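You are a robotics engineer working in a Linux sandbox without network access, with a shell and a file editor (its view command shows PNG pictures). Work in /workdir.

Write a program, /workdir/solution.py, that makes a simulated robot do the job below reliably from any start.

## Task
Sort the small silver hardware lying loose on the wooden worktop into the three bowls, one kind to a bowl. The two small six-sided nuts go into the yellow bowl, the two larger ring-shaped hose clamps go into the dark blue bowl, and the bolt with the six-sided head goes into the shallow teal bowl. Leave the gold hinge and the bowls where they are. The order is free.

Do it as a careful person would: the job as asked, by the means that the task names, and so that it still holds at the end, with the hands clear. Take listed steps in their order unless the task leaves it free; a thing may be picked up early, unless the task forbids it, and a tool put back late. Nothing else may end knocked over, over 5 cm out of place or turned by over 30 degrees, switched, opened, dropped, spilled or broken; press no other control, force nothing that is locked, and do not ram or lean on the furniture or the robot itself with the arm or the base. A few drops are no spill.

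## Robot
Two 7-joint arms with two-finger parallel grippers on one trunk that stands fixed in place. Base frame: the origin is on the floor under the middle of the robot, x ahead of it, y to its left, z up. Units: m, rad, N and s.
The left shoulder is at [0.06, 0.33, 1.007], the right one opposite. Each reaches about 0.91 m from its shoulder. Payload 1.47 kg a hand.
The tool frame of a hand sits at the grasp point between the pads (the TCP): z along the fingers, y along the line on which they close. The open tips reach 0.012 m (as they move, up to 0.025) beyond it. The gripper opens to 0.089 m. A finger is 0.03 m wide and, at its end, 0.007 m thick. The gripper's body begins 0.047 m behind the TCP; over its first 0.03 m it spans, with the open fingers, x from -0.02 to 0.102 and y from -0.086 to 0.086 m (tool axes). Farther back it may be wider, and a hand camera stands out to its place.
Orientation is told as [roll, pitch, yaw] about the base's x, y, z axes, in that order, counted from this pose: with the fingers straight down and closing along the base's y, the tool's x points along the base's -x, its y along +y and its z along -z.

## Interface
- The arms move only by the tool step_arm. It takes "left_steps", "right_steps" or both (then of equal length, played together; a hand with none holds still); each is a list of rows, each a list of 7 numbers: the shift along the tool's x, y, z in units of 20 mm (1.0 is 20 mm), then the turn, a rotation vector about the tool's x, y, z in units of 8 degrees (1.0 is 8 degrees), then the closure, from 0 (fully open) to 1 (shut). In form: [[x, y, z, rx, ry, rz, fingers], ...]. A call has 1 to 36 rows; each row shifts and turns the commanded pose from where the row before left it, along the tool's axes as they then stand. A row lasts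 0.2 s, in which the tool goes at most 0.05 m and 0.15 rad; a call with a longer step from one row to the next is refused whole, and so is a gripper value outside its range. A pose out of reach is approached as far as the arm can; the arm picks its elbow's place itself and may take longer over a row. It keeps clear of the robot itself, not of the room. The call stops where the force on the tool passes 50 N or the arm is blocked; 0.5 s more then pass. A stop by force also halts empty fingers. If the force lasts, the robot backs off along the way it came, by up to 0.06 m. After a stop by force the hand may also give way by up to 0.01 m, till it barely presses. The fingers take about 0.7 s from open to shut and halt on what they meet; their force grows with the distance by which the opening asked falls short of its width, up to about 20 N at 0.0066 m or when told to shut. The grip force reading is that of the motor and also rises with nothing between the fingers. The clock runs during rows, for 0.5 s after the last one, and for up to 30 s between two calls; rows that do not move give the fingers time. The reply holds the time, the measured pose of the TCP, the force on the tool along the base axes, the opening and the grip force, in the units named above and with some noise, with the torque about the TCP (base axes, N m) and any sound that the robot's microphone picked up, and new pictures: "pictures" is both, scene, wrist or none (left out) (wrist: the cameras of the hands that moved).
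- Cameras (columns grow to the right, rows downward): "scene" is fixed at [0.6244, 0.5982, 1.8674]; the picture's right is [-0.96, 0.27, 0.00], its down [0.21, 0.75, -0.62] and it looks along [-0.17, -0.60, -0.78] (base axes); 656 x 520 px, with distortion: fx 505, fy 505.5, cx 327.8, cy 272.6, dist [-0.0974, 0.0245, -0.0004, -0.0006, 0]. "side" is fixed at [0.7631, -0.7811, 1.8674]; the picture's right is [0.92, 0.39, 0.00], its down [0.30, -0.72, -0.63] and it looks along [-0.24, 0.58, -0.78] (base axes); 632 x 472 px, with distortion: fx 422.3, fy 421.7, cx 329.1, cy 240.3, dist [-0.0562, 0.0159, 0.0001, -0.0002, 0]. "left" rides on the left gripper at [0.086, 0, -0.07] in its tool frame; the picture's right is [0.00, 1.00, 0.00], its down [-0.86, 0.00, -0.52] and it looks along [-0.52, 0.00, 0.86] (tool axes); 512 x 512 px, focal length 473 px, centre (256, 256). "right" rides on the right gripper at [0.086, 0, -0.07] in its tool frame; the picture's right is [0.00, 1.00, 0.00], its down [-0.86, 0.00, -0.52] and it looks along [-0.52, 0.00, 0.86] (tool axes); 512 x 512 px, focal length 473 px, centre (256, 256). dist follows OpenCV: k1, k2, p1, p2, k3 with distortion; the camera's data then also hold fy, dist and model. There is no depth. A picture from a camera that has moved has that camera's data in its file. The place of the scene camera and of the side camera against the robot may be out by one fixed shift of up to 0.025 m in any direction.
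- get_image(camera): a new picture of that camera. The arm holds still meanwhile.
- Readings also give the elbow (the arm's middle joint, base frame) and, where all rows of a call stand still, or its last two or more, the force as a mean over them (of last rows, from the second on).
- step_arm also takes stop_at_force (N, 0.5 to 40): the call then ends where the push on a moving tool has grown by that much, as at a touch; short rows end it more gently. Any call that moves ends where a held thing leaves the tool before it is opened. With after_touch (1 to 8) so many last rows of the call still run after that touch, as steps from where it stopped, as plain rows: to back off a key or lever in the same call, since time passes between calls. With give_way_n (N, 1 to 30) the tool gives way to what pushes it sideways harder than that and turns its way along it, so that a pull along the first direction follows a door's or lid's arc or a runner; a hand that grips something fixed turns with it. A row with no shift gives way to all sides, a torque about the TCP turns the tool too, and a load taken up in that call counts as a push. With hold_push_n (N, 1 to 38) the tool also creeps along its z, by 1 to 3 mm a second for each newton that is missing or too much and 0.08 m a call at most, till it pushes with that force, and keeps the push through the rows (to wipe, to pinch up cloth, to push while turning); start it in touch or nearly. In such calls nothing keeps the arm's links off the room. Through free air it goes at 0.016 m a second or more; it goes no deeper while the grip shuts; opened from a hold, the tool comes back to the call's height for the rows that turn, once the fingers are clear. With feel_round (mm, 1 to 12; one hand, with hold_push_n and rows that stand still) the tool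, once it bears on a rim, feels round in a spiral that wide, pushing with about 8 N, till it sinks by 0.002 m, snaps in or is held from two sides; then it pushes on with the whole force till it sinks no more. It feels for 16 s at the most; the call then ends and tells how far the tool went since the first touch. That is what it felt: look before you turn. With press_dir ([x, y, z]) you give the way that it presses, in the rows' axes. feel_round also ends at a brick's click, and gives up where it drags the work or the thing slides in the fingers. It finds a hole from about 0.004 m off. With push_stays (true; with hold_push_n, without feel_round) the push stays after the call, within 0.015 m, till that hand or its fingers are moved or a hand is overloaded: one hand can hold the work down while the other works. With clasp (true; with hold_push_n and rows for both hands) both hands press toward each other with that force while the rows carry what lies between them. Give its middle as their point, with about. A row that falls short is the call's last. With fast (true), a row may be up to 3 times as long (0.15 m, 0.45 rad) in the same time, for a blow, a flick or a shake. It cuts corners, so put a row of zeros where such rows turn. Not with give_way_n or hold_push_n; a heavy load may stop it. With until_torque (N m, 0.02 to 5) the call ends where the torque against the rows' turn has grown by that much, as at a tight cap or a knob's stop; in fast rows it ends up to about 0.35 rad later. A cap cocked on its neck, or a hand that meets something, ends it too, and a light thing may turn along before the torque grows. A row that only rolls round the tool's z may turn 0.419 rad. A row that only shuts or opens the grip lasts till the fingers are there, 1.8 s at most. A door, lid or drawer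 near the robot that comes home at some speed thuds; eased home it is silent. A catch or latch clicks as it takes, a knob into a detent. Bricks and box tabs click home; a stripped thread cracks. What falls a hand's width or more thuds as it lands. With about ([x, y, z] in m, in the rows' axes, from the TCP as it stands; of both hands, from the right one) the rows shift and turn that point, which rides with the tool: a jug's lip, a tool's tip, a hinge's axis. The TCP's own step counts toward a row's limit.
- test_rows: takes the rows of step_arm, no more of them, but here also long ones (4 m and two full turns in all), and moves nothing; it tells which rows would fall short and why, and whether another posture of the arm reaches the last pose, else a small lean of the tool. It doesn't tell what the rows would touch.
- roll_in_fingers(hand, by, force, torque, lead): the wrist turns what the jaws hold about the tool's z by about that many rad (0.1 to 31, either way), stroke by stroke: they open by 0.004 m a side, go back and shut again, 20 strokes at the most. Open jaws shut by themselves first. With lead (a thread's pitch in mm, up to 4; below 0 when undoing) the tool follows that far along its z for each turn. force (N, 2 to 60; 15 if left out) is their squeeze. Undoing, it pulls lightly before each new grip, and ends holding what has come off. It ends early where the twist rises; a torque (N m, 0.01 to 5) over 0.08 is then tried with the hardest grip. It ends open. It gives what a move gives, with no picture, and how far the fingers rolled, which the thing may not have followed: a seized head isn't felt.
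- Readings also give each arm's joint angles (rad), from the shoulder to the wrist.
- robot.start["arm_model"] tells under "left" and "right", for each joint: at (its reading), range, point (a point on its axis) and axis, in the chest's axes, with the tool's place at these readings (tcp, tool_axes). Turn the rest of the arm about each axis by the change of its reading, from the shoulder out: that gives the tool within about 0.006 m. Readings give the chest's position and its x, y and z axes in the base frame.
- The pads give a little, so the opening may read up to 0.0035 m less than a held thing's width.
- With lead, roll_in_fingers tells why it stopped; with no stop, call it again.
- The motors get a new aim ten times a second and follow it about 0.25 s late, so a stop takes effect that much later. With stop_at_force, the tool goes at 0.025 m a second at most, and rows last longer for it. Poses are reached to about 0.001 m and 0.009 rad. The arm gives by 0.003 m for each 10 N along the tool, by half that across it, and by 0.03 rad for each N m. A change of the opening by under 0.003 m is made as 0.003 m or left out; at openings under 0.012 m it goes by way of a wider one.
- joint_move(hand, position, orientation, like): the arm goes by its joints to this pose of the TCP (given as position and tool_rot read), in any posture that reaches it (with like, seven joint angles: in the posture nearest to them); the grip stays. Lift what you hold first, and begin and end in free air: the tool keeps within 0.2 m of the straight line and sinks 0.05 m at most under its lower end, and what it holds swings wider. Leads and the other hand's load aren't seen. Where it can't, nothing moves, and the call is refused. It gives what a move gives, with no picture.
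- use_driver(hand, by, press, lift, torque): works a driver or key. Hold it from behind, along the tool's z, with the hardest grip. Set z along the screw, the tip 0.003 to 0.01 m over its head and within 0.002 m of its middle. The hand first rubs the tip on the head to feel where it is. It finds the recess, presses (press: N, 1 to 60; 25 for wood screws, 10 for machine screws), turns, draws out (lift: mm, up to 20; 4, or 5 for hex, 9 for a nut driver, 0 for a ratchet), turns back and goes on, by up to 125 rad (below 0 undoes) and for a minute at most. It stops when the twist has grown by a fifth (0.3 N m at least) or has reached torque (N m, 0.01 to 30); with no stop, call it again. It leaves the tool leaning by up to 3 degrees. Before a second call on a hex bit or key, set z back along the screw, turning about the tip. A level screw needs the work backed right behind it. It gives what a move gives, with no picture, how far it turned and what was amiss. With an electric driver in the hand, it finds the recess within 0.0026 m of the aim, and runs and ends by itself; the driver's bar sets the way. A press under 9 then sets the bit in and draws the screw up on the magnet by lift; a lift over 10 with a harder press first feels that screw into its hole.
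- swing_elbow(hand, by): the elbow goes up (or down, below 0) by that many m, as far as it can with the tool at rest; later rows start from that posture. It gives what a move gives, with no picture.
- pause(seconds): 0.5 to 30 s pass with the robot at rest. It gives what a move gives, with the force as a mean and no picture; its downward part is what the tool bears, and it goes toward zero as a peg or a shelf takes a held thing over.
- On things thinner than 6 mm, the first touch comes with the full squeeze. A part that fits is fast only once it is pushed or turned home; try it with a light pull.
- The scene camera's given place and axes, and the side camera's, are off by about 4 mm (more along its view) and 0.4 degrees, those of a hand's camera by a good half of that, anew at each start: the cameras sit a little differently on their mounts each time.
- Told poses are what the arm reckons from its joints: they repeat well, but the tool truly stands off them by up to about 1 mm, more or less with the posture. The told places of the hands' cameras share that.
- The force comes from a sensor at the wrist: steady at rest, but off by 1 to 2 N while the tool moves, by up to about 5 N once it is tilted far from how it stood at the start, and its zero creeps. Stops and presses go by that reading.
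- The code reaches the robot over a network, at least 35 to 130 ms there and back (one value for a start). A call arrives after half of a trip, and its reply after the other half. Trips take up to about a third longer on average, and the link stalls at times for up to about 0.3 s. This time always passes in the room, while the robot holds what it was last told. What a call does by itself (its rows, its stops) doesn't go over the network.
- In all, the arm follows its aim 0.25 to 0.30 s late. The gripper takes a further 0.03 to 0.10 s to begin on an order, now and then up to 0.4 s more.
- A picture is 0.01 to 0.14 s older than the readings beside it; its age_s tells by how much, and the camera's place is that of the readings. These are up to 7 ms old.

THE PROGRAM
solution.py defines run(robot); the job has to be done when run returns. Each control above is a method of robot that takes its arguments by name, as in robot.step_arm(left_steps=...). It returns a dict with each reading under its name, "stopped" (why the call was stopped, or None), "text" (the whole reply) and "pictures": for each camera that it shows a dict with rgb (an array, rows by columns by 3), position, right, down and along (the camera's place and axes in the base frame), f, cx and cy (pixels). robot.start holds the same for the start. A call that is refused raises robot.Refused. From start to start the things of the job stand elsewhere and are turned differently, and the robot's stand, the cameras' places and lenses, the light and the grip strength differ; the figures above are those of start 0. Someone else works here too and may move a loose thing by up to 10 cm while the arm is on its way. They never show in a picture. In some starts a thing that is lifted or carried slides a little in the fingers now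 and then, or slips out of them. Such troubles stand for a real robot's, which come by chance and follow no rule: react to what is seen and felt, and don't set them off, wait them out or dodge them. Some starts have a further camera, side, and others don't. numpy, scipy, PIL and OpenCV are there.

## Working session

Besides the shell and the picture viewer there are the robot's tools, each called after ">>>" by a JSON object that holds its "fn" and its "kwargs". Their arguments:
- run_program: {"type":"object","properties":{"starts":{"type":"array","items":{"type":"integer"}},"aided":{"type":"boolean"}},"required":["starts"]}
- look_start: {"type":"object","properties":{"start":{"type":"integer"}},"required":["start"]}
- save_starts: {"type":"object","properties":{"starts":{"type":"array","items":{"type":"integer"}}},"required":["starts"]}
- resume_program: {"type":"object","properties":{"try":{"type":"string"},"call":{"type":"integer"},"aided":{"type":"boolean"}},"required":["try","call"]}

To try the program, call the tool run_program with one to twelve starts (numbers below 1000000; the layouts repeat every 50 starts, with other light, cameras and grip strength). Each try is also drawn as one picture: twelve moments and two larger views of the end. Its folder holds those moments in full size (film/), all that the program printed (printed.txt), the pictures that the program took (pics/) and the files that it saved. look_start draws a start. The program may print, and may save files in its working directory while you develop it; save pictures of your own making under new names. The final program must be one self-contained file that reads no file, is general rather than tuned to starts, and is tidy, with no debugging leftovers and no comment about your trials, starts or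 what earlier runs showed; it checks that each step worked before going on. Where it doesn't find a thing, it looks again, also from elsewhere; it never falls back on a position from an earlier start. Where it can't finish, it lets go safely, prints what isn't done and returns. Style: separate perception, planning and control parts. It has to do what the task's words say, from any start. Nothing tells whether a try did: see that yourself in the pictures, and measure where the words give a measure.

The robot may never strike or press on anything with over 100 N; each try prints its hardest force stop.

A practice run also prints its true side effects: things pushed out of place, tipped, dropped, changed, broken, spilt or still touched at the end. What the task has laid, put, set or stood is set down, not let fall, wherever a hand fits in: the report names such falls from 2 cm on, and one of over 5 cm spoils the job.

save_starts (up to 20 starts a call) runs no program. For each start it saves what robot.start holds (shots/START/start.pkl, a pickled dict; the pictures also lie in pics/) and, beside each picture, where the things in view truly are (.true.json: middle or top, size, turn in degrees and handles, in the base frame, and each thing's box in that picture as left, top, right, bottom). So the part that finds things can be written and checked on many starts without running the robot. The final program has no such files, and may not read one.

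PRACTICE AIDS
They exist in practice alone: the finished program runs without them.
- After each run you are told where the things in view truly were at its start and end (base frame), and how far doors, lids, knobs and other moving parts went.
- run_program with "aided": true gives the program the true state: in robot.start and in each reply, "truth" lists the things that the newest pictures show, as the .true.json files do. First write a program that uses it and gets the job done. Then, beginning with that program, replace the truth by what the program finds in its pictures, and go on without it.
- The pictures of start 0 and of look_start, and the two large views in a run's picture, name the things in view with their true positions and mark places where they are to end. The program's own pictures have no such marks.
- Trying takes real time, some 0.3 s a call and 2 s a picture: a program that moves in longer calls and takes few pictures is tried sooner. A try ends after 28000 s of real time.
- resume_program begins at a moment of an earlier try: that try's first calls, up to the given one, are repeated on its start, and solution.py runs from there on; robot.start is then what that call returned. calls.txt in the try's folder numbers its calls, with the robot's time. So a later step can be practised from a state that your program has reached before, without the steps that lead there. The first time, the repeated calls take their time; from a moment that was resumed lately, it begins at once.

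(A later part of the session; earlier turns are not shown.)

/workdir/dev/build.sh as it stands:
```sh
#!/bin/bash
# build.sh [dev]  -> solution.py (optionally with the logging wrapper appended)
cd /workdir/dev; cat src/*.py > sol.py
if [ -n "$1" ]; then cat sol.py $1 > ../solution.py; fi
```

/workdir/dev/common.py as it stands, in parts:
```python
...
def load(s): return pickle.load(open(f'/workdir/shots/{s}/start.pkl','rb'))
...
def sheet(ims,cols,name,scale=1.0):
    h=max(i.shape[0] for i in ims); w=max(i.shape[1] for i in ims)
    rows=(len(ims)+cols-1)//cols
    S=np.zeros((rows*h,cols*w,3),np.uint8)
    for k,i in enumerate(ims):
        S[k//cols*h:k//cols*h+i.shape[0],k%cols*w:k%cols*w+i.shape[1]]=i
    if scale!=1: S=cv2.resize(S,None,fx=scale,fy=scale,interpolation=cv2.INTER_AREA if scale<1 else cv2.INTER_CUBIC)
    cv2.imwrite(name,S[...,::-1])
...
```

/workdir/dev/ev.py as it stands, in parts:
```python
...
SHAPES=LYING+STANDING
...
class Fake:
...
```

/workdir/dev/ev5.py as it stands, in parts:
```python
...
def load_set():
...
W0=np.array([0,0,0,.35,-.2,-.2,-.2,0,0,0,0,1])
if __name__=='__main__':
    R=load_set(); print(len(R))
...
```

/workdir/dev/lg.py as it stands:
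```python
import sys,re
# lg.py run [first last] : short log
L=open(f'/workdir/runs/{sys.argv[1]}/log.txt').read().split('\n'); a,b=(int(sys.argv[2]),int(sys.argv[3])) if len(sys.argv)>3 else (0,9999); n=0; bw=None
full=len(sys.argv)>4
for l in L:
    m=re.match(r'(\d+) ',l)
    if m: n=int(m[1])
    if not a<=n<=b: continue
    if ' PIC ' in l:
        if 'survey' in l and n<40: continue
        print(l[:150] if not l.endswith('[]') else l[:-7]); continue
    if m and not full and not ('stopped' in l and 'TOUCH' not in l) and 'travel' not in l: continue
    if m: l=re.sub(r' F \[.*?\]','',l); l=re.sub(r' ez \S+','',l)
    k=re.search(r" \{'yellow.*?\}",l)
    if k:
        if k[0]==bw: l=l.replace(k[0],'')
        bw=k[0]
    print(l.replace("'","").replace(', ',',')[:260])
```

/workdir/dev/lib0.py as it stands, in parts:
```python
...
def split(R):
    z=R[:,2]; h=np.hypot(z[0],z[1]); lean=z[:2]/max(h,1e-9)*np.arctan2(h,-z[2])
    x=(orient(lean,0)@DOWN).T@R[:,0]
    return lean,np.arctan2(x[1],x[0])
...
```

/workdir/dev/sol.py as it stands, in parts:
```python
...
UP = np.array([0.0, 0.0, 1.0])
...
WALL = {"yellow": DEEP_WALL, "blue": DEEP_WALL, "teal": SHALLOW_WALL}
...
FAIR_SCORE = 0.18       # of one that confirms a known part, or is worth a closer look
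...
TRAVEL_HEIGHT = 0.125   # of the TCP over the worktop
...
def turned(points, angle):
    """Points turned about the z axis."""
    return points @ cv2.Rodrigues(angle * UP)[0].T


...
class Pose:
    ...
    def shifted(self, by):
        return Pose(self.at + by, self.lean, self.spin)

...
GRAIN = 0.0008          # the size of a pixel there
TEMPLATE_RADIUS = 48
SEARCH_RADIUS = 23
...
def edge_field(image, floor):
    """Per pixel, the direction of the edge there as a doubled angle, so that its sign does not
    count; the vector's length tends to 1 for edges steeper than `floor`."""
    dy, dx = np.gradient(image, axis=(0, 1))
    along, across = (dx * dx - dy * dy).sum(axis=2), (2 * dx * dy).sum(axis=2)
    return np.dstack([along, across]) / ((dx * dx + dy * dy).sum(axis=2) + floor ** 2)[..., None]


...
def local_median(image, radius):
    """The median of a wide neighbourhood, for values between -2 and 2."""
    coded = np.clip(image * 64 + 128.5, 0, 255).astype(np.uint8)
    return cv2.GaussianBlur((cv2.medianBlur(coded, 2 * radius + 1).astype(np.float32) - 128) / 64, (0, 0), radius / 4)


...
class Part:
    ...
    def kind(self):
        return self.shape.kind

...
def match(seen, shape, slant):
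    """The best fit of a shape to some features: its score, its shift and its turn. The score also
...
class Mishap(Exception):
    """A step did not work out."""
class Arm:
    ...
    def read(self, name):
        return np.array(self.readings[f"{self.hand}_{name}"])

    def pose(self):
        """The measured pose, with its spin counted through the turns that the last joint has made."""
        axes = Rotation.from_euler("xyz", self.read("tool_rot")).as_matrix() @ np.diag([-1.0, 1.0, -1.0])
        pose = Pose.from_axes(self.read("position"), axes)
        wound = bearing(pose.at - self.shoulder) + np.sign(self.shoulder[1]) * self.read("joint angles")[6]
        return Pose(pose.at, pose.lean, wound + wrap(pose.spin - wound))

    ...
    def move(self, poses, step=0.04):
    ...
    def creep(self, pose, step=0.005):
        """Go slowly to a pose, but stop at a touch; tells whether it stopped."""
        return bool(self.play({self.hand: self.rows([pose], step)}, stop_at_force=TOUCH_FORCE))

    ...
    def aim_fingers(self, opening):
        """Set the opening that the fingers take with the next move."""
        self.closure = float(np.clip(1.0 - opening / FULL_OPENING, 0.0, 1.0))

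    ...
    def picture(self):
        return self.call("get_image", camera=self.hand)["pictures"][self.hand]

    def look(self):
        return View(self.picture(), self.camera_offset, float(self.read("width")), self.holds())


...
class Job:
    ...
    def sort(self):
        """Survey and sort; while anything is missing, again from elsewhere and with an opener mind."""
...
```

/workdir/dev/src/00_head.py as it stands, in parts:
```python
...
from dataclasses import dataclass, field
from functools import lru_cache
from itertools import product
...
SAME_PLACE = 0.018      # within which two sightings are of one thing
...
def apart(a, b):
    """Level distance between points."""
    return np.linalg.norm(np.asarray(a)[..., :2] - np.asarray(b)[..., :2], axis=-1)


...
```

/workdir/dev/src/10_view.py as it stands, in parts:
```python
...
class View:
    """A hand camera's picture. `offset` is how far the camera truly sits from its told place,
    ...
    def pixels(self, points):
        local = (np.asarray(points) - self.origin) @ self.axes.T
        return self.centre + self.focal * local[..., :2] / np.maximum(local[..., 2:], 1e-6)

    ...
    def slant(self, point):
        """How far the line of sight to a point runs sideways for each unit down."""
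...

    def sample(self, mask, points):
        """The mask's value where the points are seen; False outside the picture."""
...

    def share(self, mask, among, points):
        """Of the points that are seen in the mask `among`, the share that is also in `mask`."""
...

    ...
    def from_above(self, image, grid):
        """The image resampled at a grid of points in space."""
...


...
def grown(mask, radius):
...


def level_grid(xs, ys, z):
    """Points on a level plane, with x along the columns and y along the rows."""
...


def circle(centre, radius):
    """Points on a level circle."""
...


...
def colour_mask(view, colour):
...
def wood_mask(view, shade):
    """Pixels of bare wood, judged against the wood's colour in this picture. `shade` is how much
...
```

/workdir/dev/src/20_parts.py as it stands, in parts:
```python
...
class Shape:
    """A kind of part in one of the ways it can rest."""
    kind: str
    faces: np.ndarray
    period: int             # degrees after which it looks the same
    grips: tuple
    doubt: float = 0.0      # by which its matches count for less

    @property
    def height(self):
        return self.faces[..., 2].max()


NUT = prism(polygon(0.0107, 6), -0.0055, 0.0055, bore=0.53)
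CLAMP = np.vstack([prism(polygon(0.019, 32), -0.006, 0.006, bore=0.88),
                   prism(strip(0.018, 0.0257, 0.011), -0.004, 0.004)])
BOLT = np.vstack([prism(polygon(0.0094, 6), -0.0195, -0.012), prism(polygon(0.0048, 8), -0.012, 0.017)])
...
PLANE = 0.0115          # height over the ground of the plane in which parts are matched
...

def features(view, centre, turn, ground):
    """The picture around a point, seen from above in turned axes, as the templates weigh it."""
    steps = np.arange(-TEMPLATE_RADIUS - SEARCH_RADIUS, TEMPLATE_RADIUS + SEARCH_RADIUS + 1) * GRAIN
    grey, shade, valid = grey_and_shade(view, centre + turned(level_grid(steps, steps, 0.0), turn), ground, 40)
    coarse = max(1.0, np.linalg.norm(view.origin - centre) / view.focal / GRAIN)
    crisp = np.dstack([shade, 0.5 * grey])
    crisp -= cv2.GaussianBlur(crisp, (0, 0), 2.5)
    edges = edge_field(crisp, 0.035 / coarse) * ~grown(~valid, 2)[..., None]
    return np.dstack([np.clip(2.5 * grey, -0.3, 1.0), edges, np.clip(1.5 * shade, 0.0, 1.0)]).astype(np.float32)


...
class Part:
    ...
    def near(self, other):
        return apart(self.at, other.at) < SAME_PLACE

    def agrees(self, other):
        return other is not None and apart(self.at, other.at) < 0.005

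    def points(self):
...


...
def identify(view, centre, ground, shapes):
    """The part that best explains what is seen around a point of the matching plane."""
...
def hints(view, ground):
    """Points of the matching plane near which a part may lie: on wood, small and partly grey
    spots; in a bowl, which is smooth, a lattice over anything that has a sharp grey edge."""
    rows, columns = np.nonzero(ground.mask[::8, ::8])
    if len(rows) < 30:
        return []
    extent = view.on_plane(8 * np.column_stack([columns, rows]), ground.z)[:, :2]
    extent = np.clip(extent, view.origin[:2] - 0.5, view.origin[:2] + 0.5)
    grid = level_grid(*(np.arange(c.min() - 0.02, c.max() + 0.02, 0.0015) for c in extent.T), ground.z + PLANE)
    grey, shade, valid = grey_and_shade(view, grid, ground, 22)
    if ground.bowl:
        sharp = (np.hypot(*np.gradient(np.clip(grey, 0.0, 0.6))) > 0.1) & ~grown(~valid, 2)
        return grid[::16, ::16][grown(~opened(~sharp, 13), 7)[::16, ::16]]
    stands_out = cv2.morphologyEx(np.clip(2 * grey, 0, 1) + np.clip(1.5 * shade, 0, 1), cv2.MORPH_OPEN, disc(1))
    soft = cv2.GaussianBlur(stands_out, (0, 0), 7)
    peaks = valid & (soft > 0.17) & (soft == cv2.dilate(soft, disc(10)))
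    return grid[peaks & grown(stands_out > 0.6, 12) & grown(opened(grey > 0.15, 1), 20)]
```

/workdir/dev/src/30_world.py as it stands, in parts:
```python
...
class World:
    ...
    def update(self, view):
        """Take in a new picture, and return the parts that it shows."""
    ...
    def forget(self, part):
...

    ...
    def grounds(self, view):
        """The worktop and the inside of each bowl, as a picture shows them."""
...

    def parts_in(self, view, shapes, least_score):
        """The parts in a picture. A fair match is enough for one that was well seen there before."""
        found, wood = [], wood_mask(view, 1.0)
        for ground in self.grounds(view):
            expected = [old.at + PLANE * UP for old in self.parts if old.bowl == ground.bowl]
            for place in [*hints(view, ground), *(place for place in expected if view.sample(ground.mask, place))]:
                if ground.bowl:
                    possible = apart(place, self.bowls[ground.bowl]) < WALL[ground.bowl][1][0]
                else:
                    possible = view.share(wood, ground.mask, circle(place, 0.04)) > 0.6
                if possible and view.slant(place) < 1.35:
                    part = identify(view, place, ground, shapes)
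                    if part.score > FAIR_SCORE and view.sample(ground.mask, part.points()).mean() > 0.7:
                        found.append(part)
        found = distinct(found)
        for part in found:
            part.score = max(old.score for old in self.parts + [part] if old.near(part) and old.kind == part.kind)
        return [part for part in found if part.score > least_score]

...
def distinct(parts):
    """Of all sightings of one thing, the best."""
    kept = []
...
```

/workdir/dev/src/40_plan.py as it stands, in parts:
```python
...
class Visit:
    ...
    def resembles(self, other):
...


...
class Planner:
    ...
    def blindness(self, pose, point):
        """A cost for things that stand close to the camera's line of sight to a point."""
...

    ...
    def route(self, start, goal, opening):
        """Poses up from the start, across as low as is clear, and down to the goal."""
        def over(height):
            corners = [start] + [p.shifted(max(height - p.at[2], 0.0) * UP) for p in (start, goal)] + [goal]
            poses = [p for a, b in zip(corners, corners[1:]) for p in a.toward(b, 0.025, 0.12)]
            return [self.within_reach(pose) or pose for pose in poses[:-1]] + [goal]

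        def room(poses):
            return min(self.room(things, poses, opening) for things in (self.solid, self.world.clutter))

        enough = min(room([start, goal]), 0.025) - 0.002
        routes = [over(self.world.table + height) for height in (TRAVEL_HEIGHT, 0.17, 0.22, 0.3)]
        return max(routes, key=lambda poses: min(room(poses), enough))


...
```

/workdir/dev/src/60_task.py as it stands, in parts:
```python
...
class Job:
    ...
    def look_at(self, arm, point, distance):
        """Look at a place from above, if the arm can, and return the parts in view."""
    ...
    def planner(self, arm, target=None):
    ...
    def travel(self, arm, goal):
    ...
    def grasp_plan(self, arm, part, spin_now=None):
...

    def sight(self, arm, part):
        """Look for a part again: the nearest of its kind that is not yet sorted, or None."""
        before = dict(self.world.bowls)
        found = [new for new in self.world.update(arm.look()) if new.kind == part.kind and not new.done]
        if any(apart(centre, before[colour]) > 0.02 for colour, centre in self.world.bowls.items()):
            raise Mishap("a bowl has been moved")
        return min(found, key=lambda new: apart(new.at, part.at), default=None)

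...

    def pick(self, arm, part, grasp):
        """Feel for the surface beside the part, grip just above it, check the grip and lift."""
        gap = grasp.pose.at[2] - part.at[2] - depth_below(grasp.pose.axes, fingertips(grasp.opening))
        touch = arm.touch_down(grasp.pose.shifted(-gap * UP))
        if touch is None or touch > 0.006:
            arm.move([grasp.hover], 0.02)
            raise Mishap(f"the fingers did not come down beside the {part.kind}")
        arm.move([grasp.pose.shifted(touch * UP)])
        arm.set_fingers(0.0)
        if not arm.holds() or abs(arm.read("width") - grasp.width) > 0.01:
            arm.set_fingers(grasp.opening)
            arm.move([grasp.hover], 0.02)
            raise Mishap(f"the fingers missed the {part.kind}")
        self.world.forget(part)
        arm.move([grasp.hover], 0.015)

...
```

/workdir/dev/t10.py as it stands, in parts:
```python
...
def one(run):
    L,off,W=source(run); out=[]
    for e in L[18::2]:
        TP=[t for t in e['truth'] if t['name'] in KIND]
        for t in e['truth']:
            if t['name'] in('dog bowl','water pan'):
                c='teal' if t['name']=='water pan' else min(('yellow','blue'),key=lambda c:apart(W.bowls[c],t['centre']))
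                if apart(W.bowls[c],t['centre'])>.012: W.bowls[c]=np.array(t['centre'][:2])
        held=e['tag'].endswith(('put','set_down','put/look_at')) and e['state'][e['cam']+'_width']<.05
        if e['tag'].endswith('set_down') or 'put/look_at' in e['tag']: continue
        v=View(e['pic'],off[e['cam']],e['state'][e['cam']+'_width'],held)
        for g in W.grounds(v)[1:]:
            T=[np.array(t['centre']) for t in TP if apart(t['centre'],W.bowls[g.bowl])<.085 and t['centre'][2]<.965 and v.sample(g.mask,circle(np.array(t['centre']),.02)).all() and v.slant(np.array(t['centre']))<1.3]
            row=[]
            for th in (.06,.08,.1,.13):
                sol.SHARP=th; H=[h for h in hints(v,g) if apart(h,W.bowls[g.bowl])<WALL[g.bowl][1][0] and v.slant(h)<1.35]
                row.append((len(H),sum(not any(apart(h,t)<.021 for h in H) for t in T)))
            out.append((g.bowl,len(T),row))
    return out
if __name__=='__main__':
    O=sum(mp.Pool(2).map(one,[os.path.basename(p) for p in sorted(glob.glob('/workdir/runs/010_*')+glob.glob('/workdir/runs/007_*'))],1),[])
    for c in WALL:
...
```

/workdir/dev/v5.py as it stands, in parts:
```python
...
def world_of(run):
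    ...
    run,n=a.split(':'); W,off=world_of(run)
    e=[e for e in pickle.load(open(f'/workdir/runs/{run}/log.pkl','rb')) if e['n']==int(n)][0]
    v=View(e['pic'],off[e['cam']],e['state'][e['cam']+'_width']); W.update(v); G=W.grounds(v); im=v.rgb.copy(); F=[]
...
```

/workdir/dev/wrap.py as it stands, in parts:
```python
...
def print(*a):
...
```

```bash
cd /workdir/dev; cat > ev7.py <<'E'
from ev5 import *
import ev5
def feats(view,centre,turn,bowl,P):
    steps = np.arange(-TEMPLATE_RADIUS - SEARCH_RADIUS, TEMPLATE_RADIUS + SEARCH_RADIUS + 1) * GRAIN
    grid=centre + turned(level_grid(steps, steps, 0.0), turn)
    valid = view.sample(None, grid); patch = view.from_above(view.log, grid)
    usual = np.median(patch[valid], axis=0); patch[~valid] = usual; tint = usual - usual.mean()
    grey = (usual - patch) @ tint / (tint @ tint + 1e-3); shade = (usual - patch).mean(axis=2); lift=(patch-usual)[...,np.argmin(usual)]
    grey,shade,lift=(x-local_median(x,40) for x in (grey,shade,lift))
    if P=='now':
        if bowl=='blue': grey,shade=.6*np.minimum(grey,.1-shade),.5*shade
    else: grey,shade=np.minimum(P[0]*grey,P[1]*lift+P[2]),P[3]*shade
    coarse = max(1.0, np.linalg.norm(view.origin - centre) / view.focal / GRAIN)
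    crisp = np.dstack([shade, 0.5 * grey]); crisp -= cv2.GaussianBlur(crisp, (0, 0), 2.5)
    edges = edge_field(crisp, 0.035 / coarse) * ~grown(~valid, 2)[..., None]
    return np.dstack([np.clip(2.5 * grey, -0.3, 1.0), edges, np.clip(1.5 * shade, 0.0, 1.0)]).astype(np.float32),valid
def one(a):
    i,P=a; r=R[i]; seen,valid=feats(Fake(r),r['c'],r['az'],r['bowl'],P)
    return [match(seen,s,r['slant'])[0]-s.doubt for s in SHAPES]
if __name__=='__main__':
    R=[r for r in load_set() if r['bowl']]; R=[r for i,r in enumerate(R) if r['label']>=0 or i%2]; lab=np.array([r['label'] for r in R]); bw=np.array([r['bowl'] for r in R]); print(len(R))
    for P in ['now',(.6,.4,0,.5),(1,.4,0,.5),(1,.6,0,.5),(.6,.3,0,.7),(1,.4,0,.3)]:
        with mp.Pool(2) as p: S=np.array(p.map(one,[(i,P) for i in range(len(R))],20))
        print(P)
        for c in WALL:
            print('  ',c,*[f"{l}:{np.round(np.percentile(S[(lab==l)&(bw==c),l],(0,10,50)),2)}{(S[(lab==l)&(bw==c)].argmax(axis=1)%3!=l%3).sum()}/{((lab==l)&(bw==c)).sum()}" for l in range(6) if ((lab==l)&(bw==c)).any()],'false',np.round(np.sort(S[(lab<0)&(bw==c)].max(axis=1))[::-1][:4],2))
E
time python ev7.py
```

```text
218
now
   yellow 0:[0.45 0.51 0.6 ]0/39 1:[0.62 0.62 0.64]0/2 3:[0.27 0.31 0.37]0/12 false [0.08]
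   blue 1:[0.37 0.46 0.66]0/71 3:[0.41 0.44 0.5 ]0/4 4:[0.29 0.33 0.47]0/17 false [0.06 0.05 0.04 0.03]
   teal 2:[-0.05  0.06  0.27]6/53 false [0.16 0.15 0.14 0.13]
(0.6, 0.4, 0, 0.5)
   yellow 0:[0.5  0.57 0.66]0/39 1:[0.77 0.77 0.77]0/2 3:[0.27 0.37 0.43]0/12 false [0.03]
   blue 1:[0.32 0.46 0.64]0/71 3:[0.42 0.44 0.49]0/4 4:[0.25 0.28 0.35]0/17 false [0.08 0.07 0.06 0.04]
   teal 2:[0.32 0.39 0.59]0/53 false [0.07 0.07 0.07 0.03]
(1, 0.4, 0, 0.5)
   yellow 0:[0.51 0.59 0.69]0/39 1:[0.78 0.78 0.79]0/2 3:[0.3  0.4  0.44]0/12 false [0.03]
   blue 1:[0.32 0.46 0.64]0/71 3:[0.44 0.46 0.51]0/4 4:[0.25 0.28 0.34]0/17 false [0.06 0.04 0.04 0.03]
   teal 2:[0.29 0.39 0.58]0/53 false [0.07 0.07 0.07 0.03]
(1, 0.6, 0, 0.5)
   yellow 0:[0.5  0.59 0.68]0/39 1:[0.78 0.78 0.78]0/2 3:[0.31 0.39 0.46]0/12 false [0.03]
   blue 1:[0.28 0.48 0.63]0/71 3:[0.43 0.46 0.52]0/4 4:[0.22 0.25 0.31]0/17 false [0.09 0.07 0.07 0.06]
   teal 2:[0.34 0.42 0.63]0/53 false [0.07 0.07 0.06 0.03]
(0.6, 0.3, 0, 0.7)
   yellow 0:[0.51 0.59 0.68]0/39 1:[0.75 0.76 0.77]0/2 3:[0.28 0.39 0.44]0/12 false [0.05]
   blue 1:[0.35 0.46 0.64]0/71 3:[0.42 0.43 0.47]0/4 4:[0.23 0.25 0.35]0/17 false [0.1  0.09 0.04 0.03]
   teal 2:[0.26 0.34 0.55]0/53 false [0.1  0.1  0.09 0.05]
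(1, 0.4, 0, 0.3)
   yellow 0:[0.49 0.56 0.65]0/39 1:[0.76 0.77 0.77]0/2 3:[0.28 0.37 0.44]0/12 false [0.01]
   blue 1:[0.26 0.47 0.64]0/71 3:[0.47 0.49 0.54]0/4 4:[0.27 0.3  0.35]0/17 false [0.05 0.04 0.03 0.03]
   teal 2:[0.37 0.42 0.6 ]0/53 false [0.05 0.04 0.03 0.03]
real	1m1.298s
user	1m49.172s
sys	0m3.450s
```

```bash
cd /workdir/dev; python - <<'E'
p='src/20_parts.py'; s=open(p).read()
a=s.index('    grey = (usual - patch) @ tint'); b=s.index('def features(')
s=s[:a]+'''    grey, shade = (usual - patch) @ tint / (tint @ tint + 1e-3), (usual - patch).mean(axis=2)
    if ground.bowl:         # shadows dull a strong colour too, but only metal adds to its weakest channel
        grey, shade = np.minimum(grey, 0.4 * (patch - usual)[..., np.argmin(usual)]), 0.4 * shade
    return grey - local_median(grey, radius), shade - local_median(shade, radius), valid


'''+s[b:]
s=s.replace('''        return self.faces[..., 2].max()
''','''        return self.faces[..., 2].max()

    @cached_property
    def radius(self):
        return apart(self.faces, (0.0, 0.0)).max()
''').replace('''    @property
    def height''','''    @cached_property
    def height''')
s=s.replace("return apart(self.at, other.at) < SAME_PLACE","return apart(self.at, other.at) < max(SAME_PLACE, self.shape.radius, other.shape.radius)")
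s=s.replace("apart(self.at, other.at) < 0.005","apart(self.at, other.at) < 0.008")
s=s.replace("np.clip(grey, 0.0, 0.6))) > 0.1)","np.clip(grey, 0.0, 0.6))) > SHARP)")+"SHARP=0.1\n"
open(p,'w').write(s)
p='src/00_head.py'; s=open(p).read()
s=s.replace("import lru_cache","import cached_property, lru_cache")
open(p,'w').write(s)
E
./build.sh; sed -i "s#'/workdir/runs/007_\*'#'/workdir/runs/012_*'#; s/<.085 and/<WALL[g.bowl][1][0]-.003 and/" t10.py; python t10.py; grep -n "def line_up" -A 28 src/60_task.py | head -5
```

```text
yellow 462 99 [[1383, 0], [911, 0], [592, 0], [422, 0]]
blue 462 91 [[1885, 0], [1292, 0], [905, 0], [680, 0]]
teal 462 37 [[593, 0], [261, 0], [198, 0], [181, 0]]
165:    def line_up(self, arm, part, grasp):
166-        """Come down toward a part until two looks in a row agree on where it is."""
167-        confirmed = None
168-        for _ in range(6):
169-            arm.aim_fingers(grasp.opening)
```

```bash
cd /workdir/dev; python - <<'E'
p='src/20_parts.py'; s=open(p).read()
s=s.replace("> SHARP)","> 0.12)").replace("SHARP=0.1\n","")
open(p,'w').write(s)
p='src/30_world.py'; s=open(p).read()
a=s.index('    def parts_in('); b=s.index('        found = distinct(found)')
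s=s[:a]+'''    def places_in(self, view, ground):
        """Where on a ground a match is worth trying: at hints and at known parts, with no clutter around."""
        known = [part.at + PLANE * UP for part in self.parts if part.bowl == ground.bowl]
        places = [place for place in (*hints(view, ground), *known)
                  if view.slant(place) < 1.35 and (ground.bowl or view.sample(ground.mask, place))]
        if ground.bowl:
            return [place for place in places if apart(place, self.bowls[ground.bowl]) < WALL[ground.bowl][-1][0]
                    and view.sample(ground.mask, circle(place, 0.01)).any()]
        wood, gold = wood_mask(view, 1.0), colour_mask(view, "yellow")
        return [place for place in places if view.share(wood, ground.mask, circle(place, 0.04)) > 0.6
                and view.share(gold, ground.mask, circle(place, 0.01)) < 0.3]

    def parts_in(self, view, shapes, least_score):
        """The parts in a picture. A fair match is enough for one that was well seen there before."""
        found = []
        for ground in self.grounds(view):
            matches = [identify(view, place, ground, shapes) for place in self.places_in(view, ground)]
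            found += [part for part in matches
                      if part.score > FAIR_SCORE and view.sample(ground.mask, part.points()).mean() > 0.7]
'''+s[b:]
s=s.replace('''        places = [place for place in (*hints(view, ground), *known)
                  if view.slant(place) < 1.35 and (ground.bowl or view.sample(ground.mask, place))]
        if ground.bowl:
            return [place for place in places if apart(place, self.bowls[ground.bowl]) < WALL[ground.bowl][-1][0]
                    and view.sample(ground.mask, circle(place, 0.01)).any()]
''','''        places = [place for place in (*hints(view, ground), *known)
                  if view.slant(place) < 1.35 and view.sample(ground.mask, circle(place, 0.01)).any()]
        if ground.bowl:
            return [place for place in places if apart(place, self.bowls[ground.bowl]) < WALL[ground.bowl][-1][0]]
''')
open(p,'w').write(s)

p='src/60_task.py'; s=open(p).read()
a=s.index('    def sight('); b=s.index('    def pick(')
s=s[:a]+'''    def sight(self, arm, part, from_above=False):
        """Look for a part again: the nearest of its kind that is not yet sorted, or None."""
        before = dict(self.world.bowls)
        found = self.look_at(arm, part.at, 0.26) if from_above else self.world.update(arm.look())
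        if not from_above and any(apart(now, before[colour]) > 0.02 for colour, now in self.world.bowls.items()):
            raise Mishap("a bowl has been moved")
        found = [new for new in found if new.kind == part.kind and not new.done]
        return min(found, key=lambda new: apart(new.at, part.at), default=None)

    def line_up(self, arm, part, grasp):
        """Come down toward a part until two looks in a row agree on where it is. One that a rim
        hides from there is looked at from above."""
        confirmed = None
        for _ in range(6):
            self.approach(arm, grasp)
            seen = self.sight(arm, part)
            hidden = not seen and self.planner(arm, part).blindness(grasp.hover, part.at) > 0
            if hidden:
                seen, confirmed = self.sight(arm, part, from_above=True), part
            if not seen or not seen.near(part):
                self.world.forget(part)
            if not seen:
                raise Mishap(f"the {part.kind} is not where it was")
            part, former = seen, grasp
            grasp = self.grasp_plan(arm, part, former.pose.spin)
            if not grasp:
                raise Mishap(f"the {part.kind} cannot be taken with the {arm.hand} hand")
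            if part.agrees(confirmed):
                self.approach(arm, grasp)
                return part, grasp
            if grasp.resembles(former) and not hidden:
                self.approach(arm, grasp)
                arm.creep(grasp.pose.shifted(0.4 * (grasp.hover.at - grasp.pose.at)))
                if part.agrees(self.sight(arm, part)):
                    return part, grasp
                confirmed = part
                arm.move([grasp.hover], 0.02)
        raise Mishap(f"the {part.kind} could not be pinned down")

    def approach(self, arm, grasp):
        arm.aim_fingers(grasp.opening)
        self.travel(arm, grasp.hover)

'''+s[b:]
open(p,'w').write(s)
p='src/40_plan.py'; s=open(p).read()
s=s.replace('''        routes = [over(self.world.table + height) for height in (TRAVEL_HEIGHT, 0.17, 0.22, 0.3)]
''','''        lowest = TRAVEL_HEIGHT if apart(start.at, goal.at) > 0.02 else 0.0
        routes = [over(self.world.table + height) for height in (lowest, 0.17, 0.22, 0.3)]
''')
open(p,'w').write(s)
E
grep -n "def route" -A 20 src/40_plan.py
python - <<'E'
import re,glob,ast,numpy as np
D=[]
for f in sorted(glob.glob('/workdir/runs/01[012]_*/log.txt')):
    L=open(f).read().split('\n')
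    for i,l in enumerate(L):
        if 'left the tool' in l:
            p=ast.literal_eval(re.search(r'p (\[.*?\])',l)[1])
            for m in L[i:i+8]:
                if 'look_at PIC' in m:
                    T=[t for t in ast.literal_eval(m[m.index('['):]) if t[0] in('nut','clamp','bolt')]
                    if T: t=min(T,key=lambda t:np.hypot(t[1][0]-p[0],t[1][1]-p[1])); D.append((l.split()[2][-6:],t[0],round(float(np.hypot(t[1][0]-p[0],t[1][1]-p[1])),3)))
                    break
print(D)
E
```

```text
216:    def route(self, start, goal, opening):
217-        """Poses up from the start, across as low as is clear, and down to the goal."""
218-        def over(height):
219-            corners = [start] + [p.shifted(max(height - p.at[2], 0.0) * UP) for p in (start, goal)] + [goal]
220-            poses = [p for a, b in zip(corners, corners[1:]) for p in a.toward(b, 0.025, 0.12)]
221-            return [self.within_reach(pose) or pose for pose in poses[:-1]] + [goal]
222-
223-        def room(poses):
224-            return min(self.room(things, poses, opening) for things in (self.solid, self.world.clutter))
225-
226-        enough = min(room([start, goal]), 0.025) - 0.002
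227-        lowest = TRAVEL_HEIGHT if apart(start.at, goal.at) > 0.02 else 0.0
228-        routes = [over(self.world.table + height) for height in (lowest, 0.17, 0.22, 0.3)]
229-        return max(routes, key=lambda poses: min(room(poses), enough))
230-
231-
232-def survey_poses(row, column):
233-    """Where both hands hold their cameras for one pair of pictures of the worktop."""
234-    x, z, pitch = row
235-    axes = tool_axes([pitch, 0.0], 0.0)
236-    return {hand: Pose(np.array([x, y, z]) - axes @ CAMERA_AT, [pitch, 0.0], 0.0) for hand, y in zip(HANDS, column)}Traceback (most recent call last):
  File "<stdin>", line 7, in <module>
TypeError: 'NoneType' object is not subscriptable
```

```bash
cd /workdir/dev; python - <<'E'
import re,glob,ast,numpy as np
D=[]
for f in sorted(glob.glob('/workdir/runs/01[012]_*/log.txt')):
    L=open(f).read().split('\n')
    for i,l in enumerate(L):
        if 'left the tool' in l and 'PRINT' not in l:
            p=ast.literal_eval(re.search(r'p (\[.*?\])',l)[1])
            for m in L[i:i+8]:
                if 'look_at PIC' in m:
                    T=[t for t in ast.literal_eval(m[m.index('['):]) if t[0] in('nut','clamp','bolt')]
                    if T: t=min(T,key=lambda t:np.hypot(t[1][0]-p[0],t[1][1]-p[1])); D.append((l.split()[2][-6:],t[0],round(float(np.hypot(t[1][0]-p[0],t[1][1]-p[1])),3)))
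                    break
print(D)
E
./build.sh drop.py; python t11.py 012_start50
```

```text
[('pick', 'clamp', 0.01), ('pick', 'clamp', 0.03), ('travel', 'clamp', 0.073), ('pick', 'clamp', 0.038), ('pick', 'clamp', 0.025), ('pick', 'bolt', 0.012), ('f/pick', 'bolt', 0.002), ('f/pick', 'clamp', 0.018), ('travel', 'bolt', 0.035), ('f/pick', 'bolt', 0.012), ('put/_t', 'bolt', 0.051), ('travel', 'nut', 0.037), ('pick', 'bolt', 0.017)]
012_start50 13 [('nut0', [0.54, -0.59], 0.81, None), ('nut0', [0.49, 0.33], 0.79, None), ('clamp1', [0.55, 0.26], 0.66, None), ('bolt2', [0.65, -0.35], 0.66, None), ('clamp1', [0.56, -0.51], 0.64, None), ('bolt2', [0.94, 0.77], 0.23, None), ('bolt2', [0.41, 0.44], 0.21, None)] Counter({'nut': 2, 'clamp': 2, 'bolt': 1})
012_start50 20 [('nut0', [0.51, -0.09], 0.81, None), ('nut0', [0.5, 0.02], 0.71, 'yellow'), ('clamp1', [0.57, -0.2], 0.67, 'blue'), ('clamp1', [0.54, -0.18], 0.54, 'blue'), ('bolt2', [0.7, -0.16], 0.41, 'teal'), ('clamp4', [0.42, 0.44], 0.28, None), ('clamp4', [0.82, 0.44], 0.22, None), ('bolt2', [0.53, 0.45], 0.19, None)] Counter({'nut': 1})
```

>>> {"fn": "run_program", "kwargs": {"starts": [50,56,57,58,59,60], "aided": true}}

```text
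start 50: the program ran to its end; ended at 597 s after 233 calls; force stops 0; side effects: none; picture: runs/013_start50/film.png
truly, at the start (base frame, m): hex nut middle [0.495, 0.334, 0.945], turned -128.0 degrees; dog bowl middle [0.479, 0.041, 0.975], turned 158.0 degrees; hex nut middle [0.544, -0.592, 0.945], turned 81.0 degrees; hose clamp middle [0.556, 0.256, 0.946], turned -18.0 degrees; dog bowl middle [0.53, -0.202, 0.975], turned -90.0 degrees; hose clamp middle [0.558, -0.505, 0.946], turned 87.0 degrees; hex bolt middle [0.652, -0.347, 0.949], turned 129.0 degrees; water pan middle [0.76, -0.092, 0.968], turned -90.0 degrees; butt hinge middle [0.79, 0.168, 0.945], turned -60.0 degrees
truly, at the end (base frame, m): hex nut middle [0.504, 0.016, 0.949], turned 175.0 degrees; dog bowl middle [0.479, 0.041, 0.975], turned 159.0 degrees; hex nut middle [0.488, 0.075, 0.949], turned 156.0 degrees; hose clamp middle [0.501, -0.211, 0.95], turned 6.0 degrees; dog bowl middle [0.53, -0.202, 0.975], turned -90.0 degrees; hose clamp middle [0.564, -0.194, 0.95], turned -165.0 degrees; hex bolt middle [0.806, -0.144, 0.949], turned 96.0 degrees; water pan middle [0.76, -0.093, 0.968], turned -90.0 degrees
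Done: all parts lie in their bowls.

start 56: the program ran to its end; ended at 410 s after 208 calls; force stops 0; side effects: none; picture: runs/013_start56/film.png
truly, at the start (base frame, m): hex nut middle [0.766, 0.229, 0.945], turned -23.0 degrees; dog bowl middle [0.581, 0.163, 0.975], turned 1.0 degrees; hex nut middle [0.764, -0.34, 0.945], turned 75.0 degrees; hose clamp middle [0.63, 0.34, 0.946], turned 86.0 degrees; dog bowl middle [0.56, -0.176, 0.975], turned -1.0 degrees; hose clamp middle [0.826, -0.278, 0.946], turned -4.0 degrees; hex bolt middle [0.698, -0.265, 0.949], turned -140.0 degrees; water pan middle [0.86, -0.008, 0.968], turned -90.0 degrees
truly, at the end (base frame, m): hex nut middle [0.582, 0.125, 0.954], turned 59.0 degrees; dog bowl middle [0.581, 0.163, 0.975], turned 1.0 degrees; hex nut middle [0.551, 0.171, 0.949], turned -168.0 degrees; hose clamp middle [0.586, -0.203, 0.95], turned -46.0 degrees; dog bowl middle [0.56, -0.176, 0.975], turned -1.0 degrees; hose clamp middle [0.541, -0.185, 0.95], turned -142.0 degrees; hex bolt middle [0.85, -0.013, 0.951], turned 20.0 degrees; water pan middle [0.861, -0.008, 0.968], turned -90.0 degrees
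Mishap: the fingers missed the bolt.
Done: all parts lie in their bowls.

start 57: the program ran to its end; ended at 870 s after 408 calls; force stops 0; side effects: none; picture: runs/013_start57/film.png
truly, at the start (base frame, m): hex nut middle [0.655, 0.431, 0.945], turned -77.0 degrees; dog bowl middle [0.63, 0.148, 0.975], turned 0.0 degrees; hex nut middle [0.709, -0.48, 0.945], turned 152.0 degrees; hose clamp middle [0.596, 0.354, 0.946], turned -146.0 degrees; dog bowl middle [0.615, -0.164, 0.975], turned 94.0 degrees; hose clamp middle [0.755, -0.37, 0.946], turned -159.0 degrees; hex bolt middle [0.835, -0.393, 0.949], turned 18.0 degrees; water pan middle [0.86, 0.038, 0.968], turned -90.0 degrees
truly, at the end (base frame, m): hex nut middle [0.675, 0.146, 0.954], turned -161.0 degrees; dog bowl middle [0.63, 0.149, 0.975], turned 0.0 degrees; hex nut middle [0.601, 0.156, 0.954], turned -18.0 degrees; hose clamp middle [0.64, -0.188, 0.95], turned 48.0 degrees; dog bowl middle [0.615, -0.164, 0.975], turned 94.0 degrees; hose clamp middle [0.715, -0.229, 0.946], turned -89.0 degrees; hex bolt middle [0.833, 0.038, 0.953], turned 52.0 degrees; water pan middle [0.86, 0.038, 0.968], turned -90.0 degrees
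Mishap: the nut is not where it was.
Mishap: the clamp is not where it was.
Mishap: the clamp is not where it was.
Mishap: the clamp is not where it was.
Mishap: the nut is not where it was.
Mishap: the fingers missed the bolt.
Not done: 1 of 2 clamp(s) not seen in the blue bowl.

start 58: the program ran to its end; ended at 599 s after 323 calls; force stops 0; side effects: none; picture: runs/013_start58/film.png
truly, at the start (base frame, m): hex nut middle [0.717, 0.312, 0.945], turned -162.0 degrees; dog bowl middle [0.475, 0.255, 0.975], turned -2.0 degrees; hex nut middle [0.503, -0.423, 0.945], turned -51.0 degrees; hose clamp middle [0.622, 0.365, 0.946], turned -65.0 degrees; dog bowl middle [0.53, -0.063, 0.975], turned -90.0 degrees; hose clamp middle [0.596, -0.28, 0.946], turned -115.0 degrees; hex bolt middle [0.83, -0.189, 0.949], turned 37.0 degrees; water pan middle [0.76, 0.047, 0.968], turned -90.0 degrees
truly, at the end (base frame, m): hex nut middle [0.508, 0.248, 0.949], turned -160.0 degrees; dog bowl middle [0.475, 0.255, 0.975], turned -2.0 degrees; hex nut middle [0.463, 0.203, 0.949], turned -141.0 degrees; hose clamp middle [0.497, -0.032, 0.962], turned 140.0 degrees; dog bowl middle [0.53, -0.063, 0.975], turned -90.0 degrees; hose clamp middle [0.539, -0.062, 0.95], turned -151.0 degrees; hex bolt middle [0.718, 0.019, 0.951], turned 75.0 degrees; water pan middle [0.759, 0.044, 0.968], turned -91.0 degrees
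truly, parts that move: left kennel door bolt slides from 0 (shut) to 32 (open) mm: 0 at the start, 0 to 0 on the way, 0 at the end; right kennel door bolt slides from 0 (shut) to 32 (open) mm: 0 at the start, 0 to 0 on the way, 0 at the end
Mishap: the fingers missed the clamp.
Mishap: the fingers missed the clamp.
Done: all parts lie in their bowls.

start 59: the program ran to its end; ended at 508 s after 216 calls; force stops 0; side effects: none; picture: runs/013_start59/film.png
truly, at the start (base frame, m): hex nut middle [0.662, 0.307, 0.945], turned -138.0 degrees; dog bowl middle [0.48, 0.08, 0.975], turned 0.0 degrees; hex nut middle [0.421, -0.355, 0.945], turned -163.0 degrees; hose clamp middle [0.503, 0.368, 0.946], turned -124.0 degrees; dog bowl middle [0.48, -0.14, 0.975], turned -90.0 degrees; hose clamp middle [0.833, -0.413, 0.946], turned -19.0 degrees; hex bolt middle [0.523, -0.29, 0.949], turned 1.0 degrees; water pan middle [0.71, -0.03, 0.968], turned -90.0 degrees
truly, at the end (base frame, m): hex nut middle [0.505, 0.057, 0.949], turned 178.0 degrees; dog bowl middle [0.48, 0.08, 0.975], turned 0.0 degrees; hex nut middle [0.454, 0.055, 0.949], turned -108.0 degrees; hose clamp middle [0.475, -0.098, 0.95], turned -154.0 degrees; dog bowl middle [0.48, -0.14, 0.975], turned -90.0 degrees; hose clamp middle [0.507, -0.12, 0.95], turned 53.0 degrees; hex bolt middle [0.704, -0.033, 0.953], turned -159.0 degrees; water pan middle [0.711, -0.029, 0.968], turned -90.0 degrees
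Mishap: the clamp is not where it was.
Mishap: the clamp is not where it was.
Mishap: the fingers missed the bolt.
Done: all parts lie in their bowls.

start 60: the program ran to its end; ended at 947 s after 362 calls; force stops 0; side effects: none; picture: runs/013_start60/film.png
truly, at the start (base frame, m): hex nut middle [0.677, 0.331, 0.945], turned 102.0 degrees; dog bowl middle [0.53, 0.104, 0.975], turned 0.0 degrees; hex nut middle [0.575, -0.317, 0.945], turned -52.0 degrees; hose clamp middle [0.681, 0.188, 0.946], turned -117.0 degrees; dog bowl middle [0.53, -0.116, 0.975], turned -90.0 degrees; hose clamp middle [0.752, -0.356, 0.946], turned -165.0 degrees; hex bolt middle [0.773, -0.218, 0.949], turned 166.0 degrees; water pan middle [0.76, -0.006, 0.968], turned -90.0 degrees
truly, at the end (base frame, m): hex nut middle [0.563, 0.092, 0.954], turned 100.0 degrees; dog bowl middle [0.53, 0.104, 0.975], turned 0.0 degrees; hex nut middle [0.504, 0.077, 0.949], turned 12.0 degrees; hose clamp middle [0.681, 0.188, 0.946], turned -117.0 degrees; dog bowl middle [0.53, -0.116, 0.975], turned -90.0 degrees; hose clamp middle [0.752, -0.356, 0.946], turned -165.0 degrees; hex bolt middle [0.817, -0.036, 0.953], turned 149.0 degrees; water pan middle [0.76, -0.006, 0.968], turned -90.0 degrees; line spool middle [0.71, -0.49, 0.951], turned -90.0 degrees
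Mishap: the clamp is not where it was.
Mishap: a bowl has been moved.
Mishap: the clamp is not where it was.
Mishap: the clamp is not where it was.
Mishap: the clamp is not where it was.
Mishap: the clamp is not where it was.
Mishap: the clamp is not where it was.
Mishap: the clamp is not where it was.
Mishap: the clamp is not where it was.
Mishap: a bowl has been moved.
Not done: 2 of 2 clamp(s) not seen in the blue bowl.
```

```bash
cd /workdir/dev; python lg.py 013_start60 | grep -E "DROP|CHOOSE|PRINT|SURVEY|yellow: " | cut -c1-330 | head -40
```

```text
   SURVEY 8.8 0.9405 0.382 {yellow: [0.533,0.102],blue: [0.531,-0.115],teal: [0.76,-0.007]} [(nut0,[0.6764,0.3286],44,0.76,None),(clamp1,[0.7569,-0.3553],192,0.7,None),(nut0,[0.5762,-0.3172],69,0.7,None),(bolt2,[0.773,-0.2186],167,0.67,None),(clamp1,[0.6813,0.
   CHOOSE 7.0 (right,[(nut0,[0.5762,-0.3172],69,0.7,None)],yellow)
   DROP nut [ 0.5694 -0.1686  1.0649]
PRINT Mishap: the part slipped out of the right hand.
   CHOOSE 28.8 (left,[(nut0,[0.6764,0.3286],44,0.76,None)],yellow)
PRINT Mishap: the part slipped out of the left hand.
   CHOOSE 27.5 (right,[(bolt2,[0.773,-0.2186],167,0.67,None)],teal)
   DROP bolt [ 0.7625 -0.1493  1.0669]
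PRINT Mishap: the part slipped out of the right hand.
   CHOOSE 25.5 (right,[(clamp1,[0.7569,-0.3553],192,0.7,None)],blue)
PRINT Mishap: the clamp is not where it was.
   CHOOSE 25.0 (left,[(nut0,[0.6756,0.3275],-137,0.7,None)],yellow)
   DROP nut [0.6757 0.3284 1.0642]
PRINT Mishap: the part slipped out of the left hand.
   CHOOSE 26.6 (left,[(clamp1,[0.6829,0.1898],239,0.42,None)],blue)
   SEEN 0.5 [(clamp1,[0.6833,0.1904],-117,0.55,None)] {yellow: [0.563,0.094],blue: [0.531,-0.115],teal: [0.76,-0.007]}
   SEEN 0.6 [(nut3,[0.6802,0.3321],129,0.44,None)] {yellow: [0.546,0.096],blue: [0.531,-0.115],teal: [0.76,-0.007]}
PRINT Mishap: a bowl has been moved.
   CHOOSE 24.3 (left,[(nut3,[0.6802,0.3321],129,0.44,None)],yellow)
   DROP nut [0.5905 0.1972 1.0668]
PRINT Mishap: the part slipped out of the left hand.
   CHOOSE 23.6 (left,[(nut3,[0.5323,0.2599],138,0.33,None)],yellow)
   SEEN 0.4 [] {yellow: [0.531,0.101],blue: [0.531,-0.115],teal: [0.76,-0.007]}
   CHOOSE 23.3 (left,[(clamp1,[0.6817,0.1906],245,0.62,None)],blue)
   SEEN 0.6 [(nut3,[0.5628,0.0898],-23,0.48,yellow)] {yellow: [0.545,0.096],blue: [0.531,-0.115],teal: [0.76,-0.007]}
PRINT Mishap: the clamp is not where it was.
   CHOOSE 23.1 (right,[(bolt2,[0.8562,-0.1531],4,0.42,None)],teal)
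   DROP bolt [ 0.7977 -0.1224  1.0659]
PRINT Mishap: the part slipped out of the right hand.
   CHOOSE 22.3 (right,[(nut0,[0.5894,-0.1449],90,0.82,blue)],yellow)
   SEEN 0.5 [(nut3,[0.5645,0.092],-26,0.48,yellow)] {yellow: [0.533,0.105],blue: [0.531,-0.115],teal: [0.76,-0.007]}
   CHOOSE 0.0 None
   CHOOSE 0.0 None
   SURVEY 14.5 0.9393 0.378 {yellow: [0.531,0.102],blue: [0.531,-0.116],teal: [0.76,-0.007]} [(nut0,[0.5056,0.0769],190,0.74,yellow),(bolt2,[0.8165,-0.035],142,0.68,teal),(clamp1,[0.7574,-0.3549],194,0.67,None),(clamp1,[0.6824,0.1899],241,0.61,None),(nut0,[0.5
   CHOOSE 7.5 (right,[(clamp1,[0.7574,-0.3549],194,0.67,None)],blue)
PRINT Mishap: the clamp is not where it was.
   CHOOSE 6.0 (right,[(clamp1,[0.7567,-0.3546],197,0.69,None)],blue)
PRINT Mishap: the clamp is not where it was.
   CHOOSE 6.4 (left,[(clamp1,[0.6824,0.1899],241,0.61,None)],blue)
PRINT Mishap: the clamp is not where it was.
```

```bash
cd /workdir/dev; python lg.py 013_start60 | grep -B3 -E "not where|has been moved" | grep -oE "^[0-9]+ line_up/sight\S*" | paste -sd' '; cat > v8.py <<'E'
from v5 import *
ims=[]
for a in sys.argv[1:]:
    run,n=a.split(':'); W,off=world_of(run)
    e=[e for e in pickle.load(open(f'/workdir/runs/{run}/log.pkl','rb')) if e['n']==int(n)][0]
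    v=View(e['pic'],off[e['cam']],e['state'][e['cam']+'_width']); im=v.rgb.copy(); o=im//3
    o[wood_mask(v,1.0)]=(0,160,0); o[colour_mask(v,'yellow'),0]=255; o[colour_mask(v,'blue'),2]=255
    cv2.putText(im,a[4:],(5,25),0,.8,(255,255,255),2)
    for g in W.grounds(v):
        for h in hints(v,g):
            q=identify(v,h,g,SHAPES); px=tuple(map(int,v.pixels(h)))
            if q.score>.1 : cv2.circle(im,px,4,(255,0,0),-1); cv2.putText(im,'%s%d %.2f'%(q.kind[0],SHAPES.index(q.shape),q.score),px,0,.6,(255,255,255),2)
    ims+=[im,o]
sheet(ims,4 if len(ims)<=8 else 6,'a.png',.8 if len(ims)<=8 else .55)
E
N=$(python lg.py 013_start60 | grep -B8 -E "not where|has been moved" | grep -oE "^[0-9]+ line_up/sight" | cut -d' ' -f1 | head -4); echo $N; python v8.py $(for n in $N; do echo 013_start60:$n; done)
```

```text
79 99 141 231
```

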